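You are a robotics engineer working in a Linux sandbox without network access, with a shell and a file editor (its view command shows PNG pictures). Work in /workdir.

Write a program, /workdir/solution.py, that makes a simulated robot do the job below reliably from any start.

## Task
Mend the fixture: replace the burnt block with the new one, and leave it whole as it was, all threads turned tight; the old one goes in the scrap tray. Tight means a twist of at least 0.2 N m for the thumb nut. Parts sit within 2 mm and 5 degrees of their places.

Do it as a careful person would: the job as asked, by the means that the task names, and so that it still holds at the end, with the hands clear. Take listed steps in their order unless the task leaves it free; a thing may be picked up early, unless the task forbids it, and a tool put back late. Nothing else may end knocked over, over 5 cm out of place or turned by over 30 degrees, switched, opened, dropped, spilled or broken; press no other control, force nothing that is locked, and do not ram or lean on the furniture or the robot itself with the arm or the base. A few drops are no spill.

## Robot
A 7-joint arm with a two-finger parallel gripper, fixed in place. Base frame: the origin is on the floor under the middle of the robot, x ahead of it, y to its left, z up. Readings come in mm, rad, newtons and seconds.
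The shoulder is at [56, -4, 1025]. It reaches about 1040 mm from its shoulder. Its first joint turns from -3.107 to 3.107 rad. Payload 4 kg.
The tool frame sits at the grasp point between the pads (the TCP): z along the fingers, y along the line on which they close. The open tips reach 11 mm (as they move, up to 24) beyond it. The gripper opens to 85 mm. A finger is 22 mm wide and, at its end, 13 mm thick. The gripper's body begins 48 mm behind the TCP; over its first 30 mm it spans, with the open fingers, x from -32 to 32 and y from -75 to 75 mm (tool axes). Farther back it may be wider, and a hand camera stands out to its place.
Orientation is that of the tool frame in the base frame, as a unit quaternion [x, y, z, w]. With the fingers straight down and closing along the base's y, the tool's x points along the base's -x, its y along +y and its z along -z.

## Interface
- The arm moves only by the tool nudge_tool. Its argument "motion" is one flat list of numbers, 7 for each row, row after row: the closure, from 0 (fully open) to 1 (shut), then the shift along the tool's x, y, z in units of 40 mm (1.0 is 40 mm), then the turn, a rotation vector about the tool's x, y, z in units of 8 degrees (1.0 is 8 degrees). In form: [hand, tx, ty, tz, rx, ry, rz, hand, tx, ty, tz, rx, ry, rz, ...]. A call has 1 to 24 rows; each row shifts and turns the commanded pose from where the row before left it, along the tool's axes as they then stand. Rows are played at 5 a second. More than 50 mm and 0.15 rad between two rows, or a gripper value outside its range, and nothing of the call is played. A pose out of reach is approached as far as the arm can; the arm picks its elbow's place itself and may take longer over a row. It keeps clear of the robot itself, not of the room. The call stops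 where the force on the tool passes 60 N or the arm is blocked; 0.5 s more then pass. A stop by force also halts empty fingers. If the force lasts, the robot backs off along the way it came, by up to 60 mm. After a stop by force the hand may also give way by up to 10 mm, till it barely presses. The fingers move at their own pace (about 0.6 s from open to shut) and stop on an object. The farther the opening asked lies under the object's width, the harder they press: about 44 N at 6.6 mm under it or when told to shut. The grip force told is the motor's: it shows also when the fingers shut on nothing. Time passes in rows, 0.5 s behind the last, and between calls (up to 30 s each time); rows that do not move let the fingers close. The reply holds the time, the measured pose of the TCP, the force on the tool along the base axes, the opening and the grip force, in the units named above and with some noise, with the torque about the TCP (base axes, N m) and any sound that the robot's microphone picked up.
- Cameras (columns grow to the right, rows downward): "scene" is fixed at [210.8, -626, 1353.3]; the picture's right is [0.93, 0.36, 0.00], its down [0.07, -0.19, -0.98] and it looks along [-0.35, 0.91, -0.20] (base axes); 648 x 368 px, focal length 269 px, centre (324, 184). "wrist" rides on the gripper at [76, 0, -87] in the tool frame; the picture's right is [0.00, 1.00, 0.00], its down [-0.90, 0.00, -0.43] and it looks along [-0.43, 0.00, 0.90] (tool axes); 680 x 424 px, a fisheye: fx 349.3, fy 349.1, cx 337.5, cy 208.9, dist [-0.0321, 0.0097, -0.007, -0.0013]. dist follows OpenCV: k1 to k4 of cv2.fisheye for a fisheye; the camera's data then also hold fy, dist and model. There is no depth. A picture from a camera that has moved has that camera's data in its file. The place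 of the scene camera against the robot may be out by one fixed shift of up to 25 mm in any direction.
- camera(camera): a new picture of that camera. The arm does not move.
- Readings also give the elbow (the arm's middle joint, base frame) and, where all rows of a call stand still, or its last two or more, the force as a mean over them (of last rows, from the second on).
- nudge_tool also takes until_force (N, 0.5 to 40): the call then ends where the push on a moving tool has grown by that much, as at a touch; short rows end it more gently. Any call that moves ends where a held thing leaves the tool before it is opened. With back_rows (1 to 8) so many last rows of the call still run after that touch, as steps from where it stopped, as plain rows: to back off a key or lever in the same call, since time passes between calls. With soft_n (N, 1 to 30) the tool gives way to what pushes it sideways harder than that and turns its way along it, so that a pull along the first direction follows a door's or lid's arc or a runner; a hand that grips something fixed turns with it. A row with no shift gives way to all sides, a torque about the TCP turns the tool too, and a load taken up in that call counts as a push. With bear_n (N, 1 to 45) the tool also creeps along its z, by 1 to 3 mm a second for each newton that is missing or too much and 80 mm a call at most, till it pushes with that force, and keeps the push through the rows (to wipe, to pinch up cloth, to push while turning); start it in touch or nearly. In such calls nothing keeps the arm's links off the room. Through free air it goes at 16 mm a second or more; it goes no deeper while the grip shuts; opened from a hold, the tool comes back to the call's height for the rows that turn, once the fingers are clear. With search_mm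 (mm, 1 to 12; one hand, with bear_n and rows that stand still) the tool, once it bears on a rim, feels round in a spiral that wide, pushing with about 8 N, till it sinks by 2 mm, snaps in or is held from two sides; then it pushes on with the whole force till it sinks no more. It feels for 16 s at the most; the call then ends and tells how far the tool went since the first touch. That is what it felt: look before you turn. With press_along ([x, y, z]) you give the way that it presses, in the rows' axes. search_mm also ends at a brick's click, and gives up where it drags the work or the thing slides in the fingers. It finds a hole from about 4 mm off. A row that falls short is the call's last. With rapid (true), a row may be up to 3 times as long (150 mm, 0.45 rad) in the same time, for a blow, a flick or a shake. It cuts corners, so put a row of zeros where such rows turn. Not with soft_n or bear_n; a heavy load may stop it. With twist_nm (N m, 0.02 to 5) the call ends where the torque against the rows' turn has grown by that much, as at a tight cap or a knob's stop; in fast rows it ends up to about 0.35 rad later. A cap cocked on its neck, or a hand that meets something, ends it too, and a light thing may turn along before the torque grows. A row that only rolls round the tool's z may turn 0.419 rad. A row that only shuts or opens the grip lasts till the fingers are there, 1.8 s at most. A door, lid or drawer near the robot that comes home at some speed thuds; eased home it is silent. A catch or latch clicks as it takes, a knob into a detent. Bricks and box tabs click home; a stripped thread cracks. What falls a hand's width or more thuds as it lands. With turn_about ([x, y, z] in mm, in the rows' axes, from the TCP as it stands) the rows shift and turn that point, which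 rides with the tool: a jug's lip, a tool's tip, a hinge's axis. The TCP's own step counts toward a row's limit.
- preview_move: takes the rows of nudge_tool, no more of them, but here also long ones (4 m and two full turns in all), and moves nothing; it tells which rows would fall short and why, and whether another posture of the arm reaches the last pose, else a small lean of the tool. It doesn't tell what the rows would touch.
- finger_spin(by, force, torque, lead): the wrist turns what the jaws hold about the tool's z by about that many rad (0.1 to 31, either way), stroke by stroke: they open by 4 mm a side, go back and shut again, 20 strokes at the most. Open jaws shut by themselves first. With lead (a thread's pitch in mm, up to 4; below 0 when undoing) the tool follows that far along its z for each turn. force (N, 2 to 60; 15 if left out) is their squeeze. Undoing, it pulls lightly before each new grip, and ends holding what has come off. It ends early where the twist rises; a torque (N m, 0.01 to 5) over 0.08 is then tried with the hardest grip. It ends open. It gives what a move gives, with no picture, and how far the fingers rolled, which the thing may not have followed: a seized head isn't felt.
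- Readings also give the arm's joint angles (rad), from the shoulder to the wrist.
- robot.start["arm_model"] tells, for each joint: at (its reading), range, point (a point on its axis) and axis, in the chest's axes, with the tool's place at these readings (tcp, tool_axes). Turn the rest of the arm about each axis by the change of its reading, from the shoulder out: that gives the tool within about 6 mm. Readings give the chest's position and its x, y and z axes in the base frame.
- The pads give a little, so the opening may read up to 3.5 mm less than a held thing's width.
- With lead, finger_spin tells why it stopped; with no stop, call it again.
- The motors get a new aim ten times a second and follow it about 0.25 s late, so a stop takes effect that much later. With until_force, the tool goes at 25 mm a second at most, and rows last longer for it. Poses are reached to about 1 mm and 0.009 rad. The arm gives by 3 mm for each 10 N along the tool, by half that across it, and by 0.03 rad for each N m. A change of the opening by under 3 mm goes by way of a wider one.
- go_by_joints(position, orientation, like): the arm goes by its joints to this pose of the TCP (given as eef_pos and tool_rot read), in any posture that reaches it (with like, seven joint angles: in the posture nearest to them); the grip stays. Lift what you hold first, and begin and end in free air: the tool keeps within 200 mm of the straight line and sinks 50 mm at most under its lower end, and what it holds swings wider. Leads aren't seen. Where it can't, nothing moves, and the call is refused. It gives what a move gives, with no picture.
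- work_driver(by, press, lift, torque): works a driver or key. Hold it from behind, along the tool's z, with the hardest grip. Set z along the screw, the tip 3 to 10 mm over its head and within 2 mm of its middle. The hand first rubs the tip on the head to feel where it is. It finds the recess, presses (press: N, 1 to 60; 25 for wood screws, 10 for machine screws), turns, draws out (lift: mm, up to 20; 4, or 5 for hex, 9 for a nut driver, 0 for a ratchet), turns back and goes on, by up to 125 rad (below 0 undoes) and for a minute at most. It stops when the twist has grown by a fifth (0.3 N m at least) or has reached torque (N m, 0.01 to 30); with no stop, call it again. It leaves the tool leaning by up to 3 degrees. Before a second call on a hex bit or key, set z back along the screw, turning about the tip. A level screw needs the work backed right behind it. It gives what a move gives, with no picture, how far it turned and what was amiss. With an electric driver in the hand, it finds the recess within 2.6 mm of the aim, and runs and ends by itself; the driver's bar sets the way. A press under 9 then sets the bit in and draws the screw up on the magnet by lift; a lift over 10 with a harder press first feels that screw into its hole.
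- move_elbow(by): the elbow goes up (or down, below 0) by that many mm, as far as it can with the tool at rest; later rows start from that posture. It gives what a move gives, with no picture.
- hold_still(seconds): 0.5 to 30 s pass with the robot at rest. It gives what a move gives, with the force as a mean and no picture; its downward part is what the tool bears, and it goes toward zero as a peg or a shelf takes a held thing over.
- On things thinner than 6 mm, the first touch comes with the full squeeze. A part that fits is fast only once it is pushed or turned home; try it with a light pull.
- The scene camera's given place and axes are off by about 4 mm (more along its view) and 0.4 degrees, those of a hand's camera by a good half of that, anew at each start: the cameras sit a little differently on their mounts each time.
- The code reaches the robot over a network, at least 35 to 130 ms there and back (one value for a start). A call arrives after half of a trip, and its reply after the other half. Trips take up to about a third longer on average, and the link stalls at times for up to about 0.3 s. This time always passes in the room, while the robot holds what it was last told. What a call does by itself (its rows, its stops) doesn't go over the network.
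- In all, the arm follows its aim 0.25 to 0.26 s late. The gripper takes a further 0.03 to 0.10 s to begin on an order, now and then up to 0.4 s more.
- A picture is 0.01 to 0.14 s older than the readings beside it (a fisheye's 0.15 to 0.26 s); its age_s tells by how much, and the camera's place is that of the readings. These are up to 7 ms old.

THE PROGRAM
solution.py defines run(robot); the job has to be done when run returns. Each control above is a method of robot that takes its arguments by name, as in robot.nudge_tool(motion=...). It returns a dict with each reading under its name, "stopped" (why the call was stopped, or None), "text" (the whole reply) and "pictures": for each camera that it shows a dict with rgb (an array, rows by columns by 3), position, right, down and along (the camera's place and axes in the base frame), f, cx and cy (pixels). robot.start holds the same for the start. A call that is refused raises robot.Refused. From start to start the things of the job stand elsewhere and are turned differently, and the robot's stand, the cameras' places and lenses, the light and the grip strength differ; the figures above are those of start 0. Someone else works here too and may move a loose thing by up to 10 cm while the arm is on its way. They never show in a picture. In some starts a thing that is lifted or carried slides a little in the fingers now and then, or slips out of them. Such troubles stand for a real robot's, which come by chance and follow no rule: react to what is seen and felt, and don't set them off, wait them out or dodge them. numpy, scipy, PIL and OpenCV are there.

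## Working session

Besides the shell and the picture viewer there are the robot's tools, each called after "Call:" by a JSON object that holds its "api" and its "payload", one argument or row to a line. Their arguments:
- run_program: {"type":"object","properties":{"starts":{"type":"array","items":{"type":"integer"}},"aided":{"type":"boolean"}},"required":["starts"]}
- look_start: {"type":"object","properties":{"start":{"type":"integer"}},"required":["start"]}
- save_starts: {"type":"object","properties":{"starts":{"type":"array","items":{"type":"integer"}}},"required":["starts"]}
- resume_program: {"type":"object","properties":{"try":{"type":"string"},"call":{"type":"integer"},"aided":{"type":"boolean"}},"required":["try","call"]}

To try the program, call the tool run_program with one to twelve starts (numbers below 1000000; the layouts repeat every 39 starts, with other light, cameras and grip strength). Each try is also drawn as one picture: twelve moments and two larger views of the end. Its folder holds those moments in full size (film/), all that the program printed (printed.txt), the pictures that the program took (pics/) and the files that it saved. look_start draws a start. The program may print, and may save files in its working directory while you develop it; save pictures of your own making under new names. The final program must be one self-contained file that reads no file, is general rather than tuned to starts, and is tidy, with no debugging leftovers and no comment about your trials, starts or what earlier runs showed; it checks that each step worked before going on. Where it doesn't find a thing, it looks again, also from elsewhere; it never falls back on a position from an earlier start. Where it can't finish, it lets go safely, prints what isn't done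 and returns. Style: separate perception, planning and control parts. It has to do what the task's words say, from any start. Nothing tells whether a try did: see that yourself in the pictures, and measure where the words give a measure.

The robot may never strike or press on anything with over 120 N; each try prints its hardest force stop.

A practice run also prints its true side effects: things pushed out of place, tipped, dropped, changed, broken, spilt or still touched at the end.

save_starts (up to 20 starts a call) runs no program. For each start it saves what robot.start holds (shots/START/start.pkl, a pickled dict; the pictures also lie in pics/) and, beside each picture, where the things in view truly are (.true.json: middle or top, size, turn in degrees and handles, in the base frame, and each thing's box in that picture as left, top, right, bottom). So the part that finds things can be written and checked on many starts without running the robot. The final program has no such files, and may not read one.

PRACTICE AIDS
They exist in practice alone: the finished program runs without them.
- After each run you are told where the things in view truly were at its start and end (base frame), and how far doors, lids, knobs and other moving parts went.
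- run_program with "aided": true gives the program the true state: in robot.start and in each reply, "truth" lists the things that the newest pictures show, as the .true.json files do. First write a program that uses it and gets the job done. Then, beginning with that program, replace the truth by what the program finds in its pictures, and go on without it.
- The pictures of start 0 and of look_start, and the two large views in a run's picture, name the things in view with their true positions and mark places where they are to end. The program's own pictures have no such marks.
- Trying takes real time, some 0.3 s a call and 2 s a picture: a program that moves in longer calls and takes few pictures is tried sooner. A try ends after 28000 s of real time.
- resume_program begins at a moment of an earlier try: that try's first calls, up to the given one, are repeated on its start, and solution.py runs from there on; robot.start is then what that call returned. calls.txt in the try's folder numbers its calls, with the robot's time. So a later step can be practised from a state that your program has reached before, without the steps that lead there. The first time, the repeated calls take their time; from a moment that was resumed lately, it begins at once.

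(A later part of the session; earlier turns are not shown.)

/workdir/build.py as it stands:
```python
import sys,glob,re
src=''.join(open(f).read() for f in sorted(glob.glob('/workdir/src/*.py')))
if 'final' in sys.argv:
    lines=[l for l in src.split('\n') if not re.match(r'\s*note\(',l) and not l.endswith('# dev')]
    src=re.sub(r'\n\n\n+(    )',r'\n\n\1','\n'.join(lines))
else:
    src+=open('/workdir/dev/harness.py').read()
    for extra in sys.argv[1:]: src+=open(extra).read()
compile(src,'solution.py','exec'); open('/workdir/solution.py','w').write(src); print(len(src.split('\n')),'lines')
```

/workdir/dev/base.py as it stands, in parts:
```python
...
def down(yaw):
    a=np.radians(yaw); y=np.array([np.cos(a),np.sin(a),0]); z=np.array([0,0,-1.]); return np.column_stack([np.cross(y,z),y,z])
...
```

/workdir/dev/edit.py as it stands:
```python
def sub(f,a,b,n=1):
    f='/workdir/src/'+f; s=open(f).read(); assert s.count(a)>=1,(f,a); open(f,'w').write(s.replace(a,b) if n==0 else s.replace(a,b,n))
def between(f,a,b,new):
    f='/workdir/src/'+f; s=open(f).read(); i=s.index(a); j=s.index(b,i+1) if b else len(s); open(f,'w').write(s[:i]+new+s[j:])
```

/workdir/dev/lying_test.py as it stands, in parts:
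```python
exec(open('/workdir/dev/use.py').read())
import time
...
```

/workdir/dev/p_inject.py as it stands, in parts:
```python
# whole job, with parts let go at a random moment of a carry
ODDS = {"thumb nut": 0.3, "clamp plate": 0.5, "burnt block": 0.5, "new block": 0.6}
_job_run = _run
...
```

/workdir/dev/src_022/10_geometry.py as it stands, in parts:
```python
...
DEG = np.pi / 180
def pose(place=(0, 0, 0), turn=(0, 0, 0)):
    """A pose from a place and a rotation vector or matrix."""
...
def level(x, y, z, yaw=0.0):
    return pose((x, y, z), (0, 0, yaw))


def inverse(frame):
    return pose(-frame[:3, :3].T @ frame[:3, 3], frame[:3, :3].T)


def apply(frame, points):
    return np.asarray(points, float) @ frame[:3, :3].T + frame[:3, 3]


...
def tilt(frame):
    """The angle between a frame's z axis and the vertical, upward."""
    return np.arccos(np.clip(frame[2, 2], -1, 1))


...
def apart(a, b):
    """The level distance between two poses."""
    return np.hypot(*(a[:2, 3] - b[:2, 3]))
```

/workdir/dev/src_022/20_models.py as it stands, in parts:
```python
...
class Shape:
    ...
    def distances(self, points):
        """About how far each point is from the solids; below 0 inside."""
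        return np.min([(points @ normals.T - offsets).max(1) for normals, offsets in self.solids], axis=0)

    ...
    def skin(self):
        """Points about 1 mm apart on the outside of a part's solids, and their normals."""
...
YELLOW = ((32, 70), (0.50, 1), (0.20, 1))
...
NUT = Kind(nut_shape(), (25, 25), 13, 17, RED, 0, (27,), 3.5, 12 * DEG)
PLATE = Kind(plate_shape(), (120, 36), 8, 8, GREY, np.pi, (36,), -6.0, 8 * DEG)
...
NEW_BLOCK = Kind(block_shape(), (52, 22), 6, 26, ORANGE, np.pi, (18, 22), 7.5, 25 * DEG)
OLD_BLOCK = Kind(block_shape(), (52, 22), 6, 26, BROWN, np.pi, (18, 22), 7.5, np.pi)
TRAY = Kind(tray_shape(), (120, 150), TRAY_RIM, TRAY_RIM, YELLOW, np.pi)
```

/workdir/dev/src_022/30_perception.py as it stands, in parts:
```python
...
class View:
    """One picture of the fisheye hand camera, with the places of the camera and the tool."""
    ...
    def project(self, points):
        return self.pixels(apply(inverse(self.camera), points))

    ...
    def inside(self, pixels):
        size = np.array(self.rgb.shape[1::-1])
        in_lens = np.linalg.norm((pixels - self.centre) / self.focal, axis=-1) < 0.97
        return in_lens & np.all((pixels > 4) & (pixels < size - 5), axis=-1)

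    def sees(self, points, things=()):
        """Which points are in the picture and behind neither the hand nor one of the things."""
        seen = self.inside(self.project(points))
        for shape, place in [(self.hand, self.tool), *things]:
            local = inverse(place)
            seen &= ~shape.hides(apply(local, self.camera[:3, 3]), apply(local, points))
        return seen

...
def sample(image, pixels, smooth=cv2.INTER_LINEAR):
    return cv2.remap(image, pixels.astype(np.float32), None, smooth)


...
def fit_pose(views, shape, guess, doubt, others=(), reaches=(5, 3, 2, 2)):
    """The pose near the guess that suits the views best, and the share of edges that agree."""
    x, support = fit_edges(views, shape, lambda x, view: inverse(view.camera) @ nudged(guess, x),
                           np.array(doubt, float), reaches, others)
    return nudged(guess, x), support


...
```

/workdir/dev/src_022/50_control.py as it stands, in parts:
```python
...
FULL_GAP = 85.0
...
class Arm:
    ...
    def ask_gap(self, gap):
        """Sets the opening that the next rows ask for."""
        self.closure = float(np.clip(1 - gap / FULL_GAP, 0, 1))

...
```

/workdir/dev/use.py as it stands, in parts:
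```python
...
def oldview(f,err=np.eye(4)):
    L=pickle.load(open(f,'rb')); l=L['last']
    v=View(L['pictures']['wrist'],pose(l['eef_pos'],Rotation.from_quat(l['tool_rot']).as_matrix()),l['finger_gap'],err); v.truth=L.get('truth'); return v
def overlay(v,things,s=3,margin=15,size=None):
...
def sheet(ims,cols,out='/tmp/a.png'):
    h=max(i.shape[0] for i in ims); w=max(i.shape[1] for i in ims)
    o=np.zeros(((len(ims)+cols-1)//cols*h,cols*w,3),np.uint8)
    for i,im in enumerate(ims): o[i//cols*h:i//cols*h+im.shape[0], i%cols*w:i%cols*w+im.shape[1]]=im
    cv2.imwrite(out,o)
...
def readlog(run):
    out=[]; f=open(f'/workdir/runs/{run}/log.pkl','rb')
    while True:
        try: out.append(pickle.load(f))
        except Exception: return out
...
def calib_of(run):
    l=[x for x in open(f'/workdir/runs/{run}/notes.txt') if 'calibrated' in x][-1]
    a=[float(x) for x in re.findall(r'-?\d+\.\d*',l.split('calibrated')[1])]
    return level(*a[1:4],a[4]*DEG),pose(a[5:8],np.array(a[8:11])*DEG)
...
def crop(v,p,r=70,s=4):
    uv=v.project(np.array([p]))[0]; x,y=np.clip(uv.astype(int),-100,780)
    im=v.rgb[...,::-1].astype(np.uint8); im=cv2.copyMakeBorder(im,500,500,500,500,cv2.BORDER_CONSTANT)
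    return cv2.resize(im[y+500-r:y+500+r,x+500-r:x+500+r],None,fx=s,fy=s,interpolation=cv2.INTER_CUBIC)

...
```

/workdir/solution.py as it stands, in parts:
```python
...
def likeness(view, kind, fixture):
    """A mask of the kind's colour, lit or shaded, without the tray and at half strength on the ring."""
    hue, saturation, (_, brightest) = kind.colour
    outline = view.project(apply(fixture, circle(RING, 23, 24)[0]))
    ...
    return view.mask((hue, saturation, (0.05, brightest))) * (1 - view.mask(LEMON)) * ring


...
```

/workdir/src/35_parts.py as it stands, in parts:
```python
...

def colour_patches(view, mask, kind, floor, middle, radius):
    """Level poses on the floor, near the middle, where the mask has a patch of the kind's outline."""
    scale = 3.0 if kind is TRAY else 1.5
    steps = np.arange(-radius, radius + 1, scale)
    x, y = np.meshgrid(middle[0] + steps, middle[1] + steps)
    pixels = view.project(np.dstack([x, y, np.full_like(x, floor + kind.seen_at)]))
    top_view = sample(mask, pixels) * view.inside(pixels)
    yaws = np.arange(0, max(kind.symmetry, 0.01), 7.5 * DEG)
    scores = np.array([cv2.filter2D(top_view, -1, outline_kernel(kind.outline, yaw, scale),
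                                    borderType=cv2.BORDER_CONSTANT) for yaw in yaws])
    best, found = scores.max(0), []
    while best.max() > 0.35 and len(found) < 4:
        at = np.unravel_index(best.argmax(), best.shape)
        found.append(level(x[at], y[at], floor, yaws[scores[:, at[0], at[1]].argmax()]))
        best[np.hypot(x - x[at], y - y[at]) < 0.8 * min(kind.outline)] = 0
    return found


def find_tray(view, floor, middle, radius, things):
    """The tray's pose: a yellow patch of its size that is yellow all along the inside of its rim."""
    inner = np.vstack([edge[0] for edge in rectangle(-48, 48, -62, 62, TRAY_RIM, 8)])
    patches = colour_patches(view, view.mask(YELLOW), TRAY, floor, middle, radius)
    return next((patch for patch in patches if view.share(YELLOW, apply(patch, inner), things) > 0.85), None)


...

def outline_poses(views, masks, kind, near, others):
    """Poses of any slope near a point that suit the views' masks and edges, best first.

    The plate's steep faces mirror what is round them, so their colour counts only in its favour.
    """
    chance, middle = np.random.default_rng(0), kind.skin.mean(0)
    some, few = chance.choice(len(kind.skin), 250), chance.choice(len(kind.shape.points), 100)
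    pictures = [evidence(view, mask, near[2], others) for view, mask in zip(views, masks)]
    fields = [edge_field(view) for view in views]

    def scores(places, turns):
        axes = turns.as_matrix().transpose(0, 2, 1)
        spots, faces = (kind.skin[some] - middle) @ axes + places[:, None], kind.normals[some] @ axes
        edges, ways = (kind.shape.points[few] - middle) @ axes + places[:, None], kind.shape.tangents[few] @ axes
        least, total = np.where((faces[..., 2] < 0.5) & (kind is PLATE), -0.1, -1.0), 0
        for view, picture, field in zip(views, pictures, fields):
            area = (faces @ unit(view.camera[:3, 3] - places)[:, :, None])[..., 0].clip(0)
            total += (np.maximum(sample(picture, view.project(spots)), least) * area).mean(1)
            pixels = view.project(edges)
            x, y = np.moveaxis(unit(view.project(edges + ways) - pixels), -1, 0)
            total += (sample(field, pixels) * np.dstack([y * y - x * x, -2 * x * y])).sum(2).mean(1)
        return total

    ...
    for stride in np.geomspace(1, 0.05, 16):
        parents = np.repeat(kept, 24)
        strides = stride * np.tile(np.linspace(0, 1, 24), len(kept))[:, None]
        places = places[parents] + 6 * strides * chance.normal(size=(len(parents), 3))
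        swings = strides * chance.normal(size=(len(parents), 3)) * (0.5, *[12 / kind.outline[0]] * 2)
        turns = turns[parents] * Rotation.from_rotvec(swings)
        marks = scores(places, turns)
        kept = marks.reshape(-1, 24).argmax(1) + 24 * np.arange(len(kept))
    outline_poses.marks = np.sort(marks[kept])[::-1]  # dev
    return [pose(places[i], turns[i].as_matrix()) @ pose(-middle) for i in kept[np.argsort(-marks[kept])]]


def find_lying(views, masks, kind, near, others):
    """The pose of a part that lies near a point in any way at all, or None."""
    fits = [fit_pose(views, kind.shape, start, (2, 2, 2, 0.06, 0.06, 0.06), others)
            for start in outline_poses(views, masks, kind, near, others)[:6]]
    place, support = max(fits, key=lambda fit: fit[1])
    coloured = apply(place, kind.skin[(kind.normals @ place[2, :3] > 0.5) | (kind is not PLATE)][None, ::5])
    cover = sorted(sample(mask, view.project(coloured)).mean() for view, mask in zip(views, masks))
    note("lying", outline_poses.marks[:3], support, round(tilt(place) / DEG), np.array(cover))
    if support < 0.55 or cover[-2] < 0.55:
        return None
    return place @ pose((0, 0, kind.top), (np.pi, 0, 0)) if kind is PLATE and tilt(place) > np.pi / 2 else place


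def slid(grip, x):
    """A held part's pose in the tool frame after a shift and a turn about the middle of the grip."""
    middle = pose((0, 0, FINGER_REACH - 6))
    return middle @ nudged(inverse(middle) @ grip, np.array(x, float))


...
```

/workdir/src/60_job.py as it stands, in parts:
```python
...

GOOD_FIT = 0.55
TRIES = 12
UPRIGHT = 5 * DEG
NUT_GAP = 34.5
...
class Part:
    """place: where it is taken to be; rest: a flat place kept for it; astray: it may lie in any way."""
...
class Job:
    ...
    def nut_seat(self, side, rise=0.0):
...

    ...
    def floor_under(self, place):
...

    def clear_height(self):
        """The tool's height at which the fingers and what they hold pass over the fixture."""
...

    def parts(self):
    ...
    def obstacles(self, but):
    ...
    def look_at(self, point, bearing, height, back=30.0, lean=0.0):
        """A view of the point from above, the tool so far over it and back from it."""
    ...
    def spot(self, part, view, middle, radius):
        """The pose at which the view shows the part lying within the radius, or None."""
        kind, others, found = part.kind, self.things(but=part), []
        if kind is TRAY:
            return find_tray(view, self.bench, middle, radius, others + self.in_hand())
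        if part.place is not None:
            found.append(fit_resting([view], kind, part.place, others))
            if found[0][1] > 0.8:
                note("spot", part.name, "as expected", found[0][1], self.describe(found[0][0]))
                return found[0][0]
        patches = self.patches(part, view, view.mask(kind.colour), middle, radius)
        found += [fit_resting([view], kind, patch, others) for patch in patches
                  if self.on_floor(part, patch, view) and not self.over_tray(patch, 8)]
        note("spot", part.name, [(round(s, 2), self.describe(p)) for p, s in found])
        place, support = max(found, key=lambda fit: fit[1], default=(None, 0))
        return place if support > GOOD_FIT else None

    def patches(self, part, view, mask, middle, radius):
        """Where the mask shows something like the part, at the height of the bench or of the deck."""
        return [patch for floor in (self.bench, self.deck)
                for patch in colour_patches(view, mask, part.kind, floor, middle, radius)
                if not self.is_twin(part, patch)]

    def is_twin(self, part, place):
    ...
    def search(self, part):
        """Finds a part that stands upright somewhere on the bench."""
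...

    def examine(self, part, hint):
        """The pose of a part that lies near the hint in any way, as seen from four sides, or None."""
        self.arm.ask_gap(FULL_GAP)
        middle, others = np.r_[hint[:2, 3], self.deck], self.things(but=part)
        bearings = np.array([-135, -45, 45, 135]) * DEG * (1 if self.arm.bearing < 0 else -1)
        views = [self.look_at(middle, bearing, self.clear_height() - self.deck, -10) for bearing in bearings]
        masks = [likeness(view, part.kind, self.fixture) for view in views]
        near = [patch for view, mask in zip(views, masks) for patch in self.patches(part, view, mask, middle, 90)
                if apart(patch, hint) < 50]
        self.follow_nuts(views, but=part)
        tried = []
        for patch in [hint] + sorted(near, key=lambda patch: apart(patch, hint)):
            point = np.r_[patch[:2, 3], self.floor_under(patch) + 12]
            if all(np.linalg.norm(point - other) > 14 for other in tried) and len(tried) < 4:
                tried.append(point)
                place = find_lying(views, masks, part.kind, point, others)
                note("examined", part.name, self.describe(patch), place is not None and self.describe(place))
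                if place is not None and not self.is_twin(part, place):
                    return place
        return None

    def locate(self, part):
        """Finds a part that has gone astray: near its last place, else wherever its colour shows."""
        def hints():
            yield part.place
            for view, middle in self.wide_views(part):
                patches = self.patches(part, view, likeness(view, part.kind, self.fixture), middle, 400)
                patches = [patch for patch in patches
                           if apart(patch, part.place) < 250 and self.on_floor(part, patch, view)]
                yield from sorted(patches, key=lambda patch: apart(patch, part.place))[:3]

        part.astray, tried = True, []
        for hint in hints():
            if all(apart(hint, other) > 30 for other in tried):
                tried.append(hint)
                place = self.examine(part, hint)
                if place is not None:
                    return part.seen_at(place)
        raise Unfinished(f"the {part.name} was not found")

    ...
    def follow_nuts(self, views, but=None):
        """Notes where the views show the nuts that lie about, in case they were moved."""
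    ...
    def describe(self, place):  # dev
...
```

```bash
cd /workdir && cat > dev/make_cases.py <<'E'
exec(open('/workdir/dev/use.py').read())
import os
os.makedirs('/workdir/dev/cases',exist_ok=True)
for run in sorted(glob.glob('/workdir/runs/0*')):
    run=run.split('/')[-1]
    if int(run[:3])<19 or not os.path.exists(f'/workdir/runs/{run}/notes.txt') or glob.glob(f'/workdir/dev/cases/{run}_*'): continue
    seen=set(); L=None; prev=''; n=0
    for l in open(f'/workdir/runs/{run}/notes.txt'):
        m=re.match(r'\[(\d+)\] examined (clamp plate|new block|burnt block|left thumb nut|right thumb nut)',l)
        if m and m[1] not in seen:
            seen.add(m[1]); L=L or readlog(run); F,E=calib_of(run); i=int(m[1])
            ks=[k for k in range(i+1) if L[k][0]=='camera'][-4:]
            if 'truth' not in L[ks[-1]][2]: break
            truth=[]
            for k in ks[::-1]:
                for t in L[k][2]['truth']:
                    if 'centre' in t and not any(t['name']==u['name'] and (t['name']!='thumb nut' or np.linalg.norm(np.subtract(t['centre'],u['centre']))<10) for u in truth): truth.append(t)
            shots=[]
            for k in ks:
                r=next(x[2] for x in L[k::-1] if 'eef_pos' in x[2])
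                shots.append((L[k][2]['pictures']['wrist'],pose(r['eef_pos'],Rotation.from_quat(r['tool_rot']).as_matrix()),r['finger_gap']))
            middle=np.mean([s[1][:3,3] for s in shots],axis=0)
            n+=1
            if n<=14: pickle.dump(dict(run=run,i=i,name=m[2],F=F,E=E,shots=shots,truth=truth,middle=middle,after=prev[:60]),open(f'/workdir/dev/cases/{run}_{i:04d}.pkl','wb'))
        if 'DROP' in l or 'MISHAP' in l or 'examined' in l: prev=l
E
python3 dev/make_cases.py; cat > dev/cases.py <<'E'
exec(open('/workdir/dev/use.py').read())
import time
KINDS={'clamp plate':PLATE,'new block':NEW_BLOCK,'burnt block':OLD_BLOCK,'thumb nut':NUT,'scrap tray':TRAY}
def load(f):
    c=pickle.load(open(f,'rb'))
    c['views']=[View({**p,'rgb':cv2.imdecode(p['rgb'],1)},tool,gap,c['E']) for p,tool,gap in c['shots']]
    job=Job.__new__(Job); F=job.fixture=c['F']; job.held=None
    job.nuts={-1:Part('left thumb nut',NUT),1:Part('right thumb nut',NUT)}
    job.plate,job.old_block,job.new_block,job.tray=[Part(n,KINDS[n]) for n in ('clamp plate','burnt block','new block','scrap tray')]
    for s,n in job.nuts.items(): n.place=job.nut_seat(s)
    def pl(t): return level(*t['centre'][:2],t['foot_top_z'][0],t['yaw']*DEG)
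    for p in job.parts()[2:]:
        t=[t for t in c['truth'] if t['name']==p.name]
        p.place=pl(t[0]) if t else None
    part=next(p for p in job.parts() if p.name==c['name'])
    nuts=sorted([t for t in c['truth'] if t['name']=='thumb nut'],key=lambda t: np.linalg.norm(np.array(t['centre'][:2])-c['middle'][:2]))
    if part.kind is NUT:
        c['true']=nuts[0]
        if len(nuts)>1: next(n for n in job.nuts.values() if n is not part).place=pl(nuts[1])
    else:
        for n,t in zip(job.nuts.values(),nuts): n.place=pl(t)
        t=[t for t in c['truth'] if t['name']==part.name]; c['true']=t[0] if t else None
    c['job'],c['part']=job,part
    c['off']=np.linalg.norm(np.array(c['true']['centre'][:2])-c['middle'][:2]) if c['true'] else 999
    return c
if __name__=='__main__':
    import collections; n=collections.Counter()
    for f in sorted(glob.glob('/workdir/dev/cases/*.pkl')):
        c=load(f); n[c['name'],'far' if c['off']>100 else 'near' if c['off']<25 else 'mid', bool(c['true']) and c['true']['tilt']>5]+=1
    for k in sorted(n): print(k,n[k])
E
python3 dev/cases.py
```

```text
('burnt block', 'far', False) 1
('burnt block', 'far', True) 3
('burnt block', 'mid', True) 1
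('burnt block', 'near', True) 4
('clamp plate', 'far', False) 2
('clamp plate', 'far', True) 11
('clamp plate', 'mid', False) 2
('clamp plate', 'mid', True) 3
('clamp plate', 'near', False) 60
('clamp plate', 'near', True) 80
('left thumb nut', 'mid', True) 1
('left thumb nut', 'near', False) 1
('left thumb nut', 'near', True) 1
('new block', 'far', False) 3
('new block', 'far', True) 7
('new block', 'mid', False) 2
('new block', 'mid', True) 7
('new block', 'near', False) 19
('new block', 'near', True) 14
('right thumb nut', 'mid', True) 2
('right thumb nut', 'near', False) 1
('right thumb nut', 'near', True) 4
```

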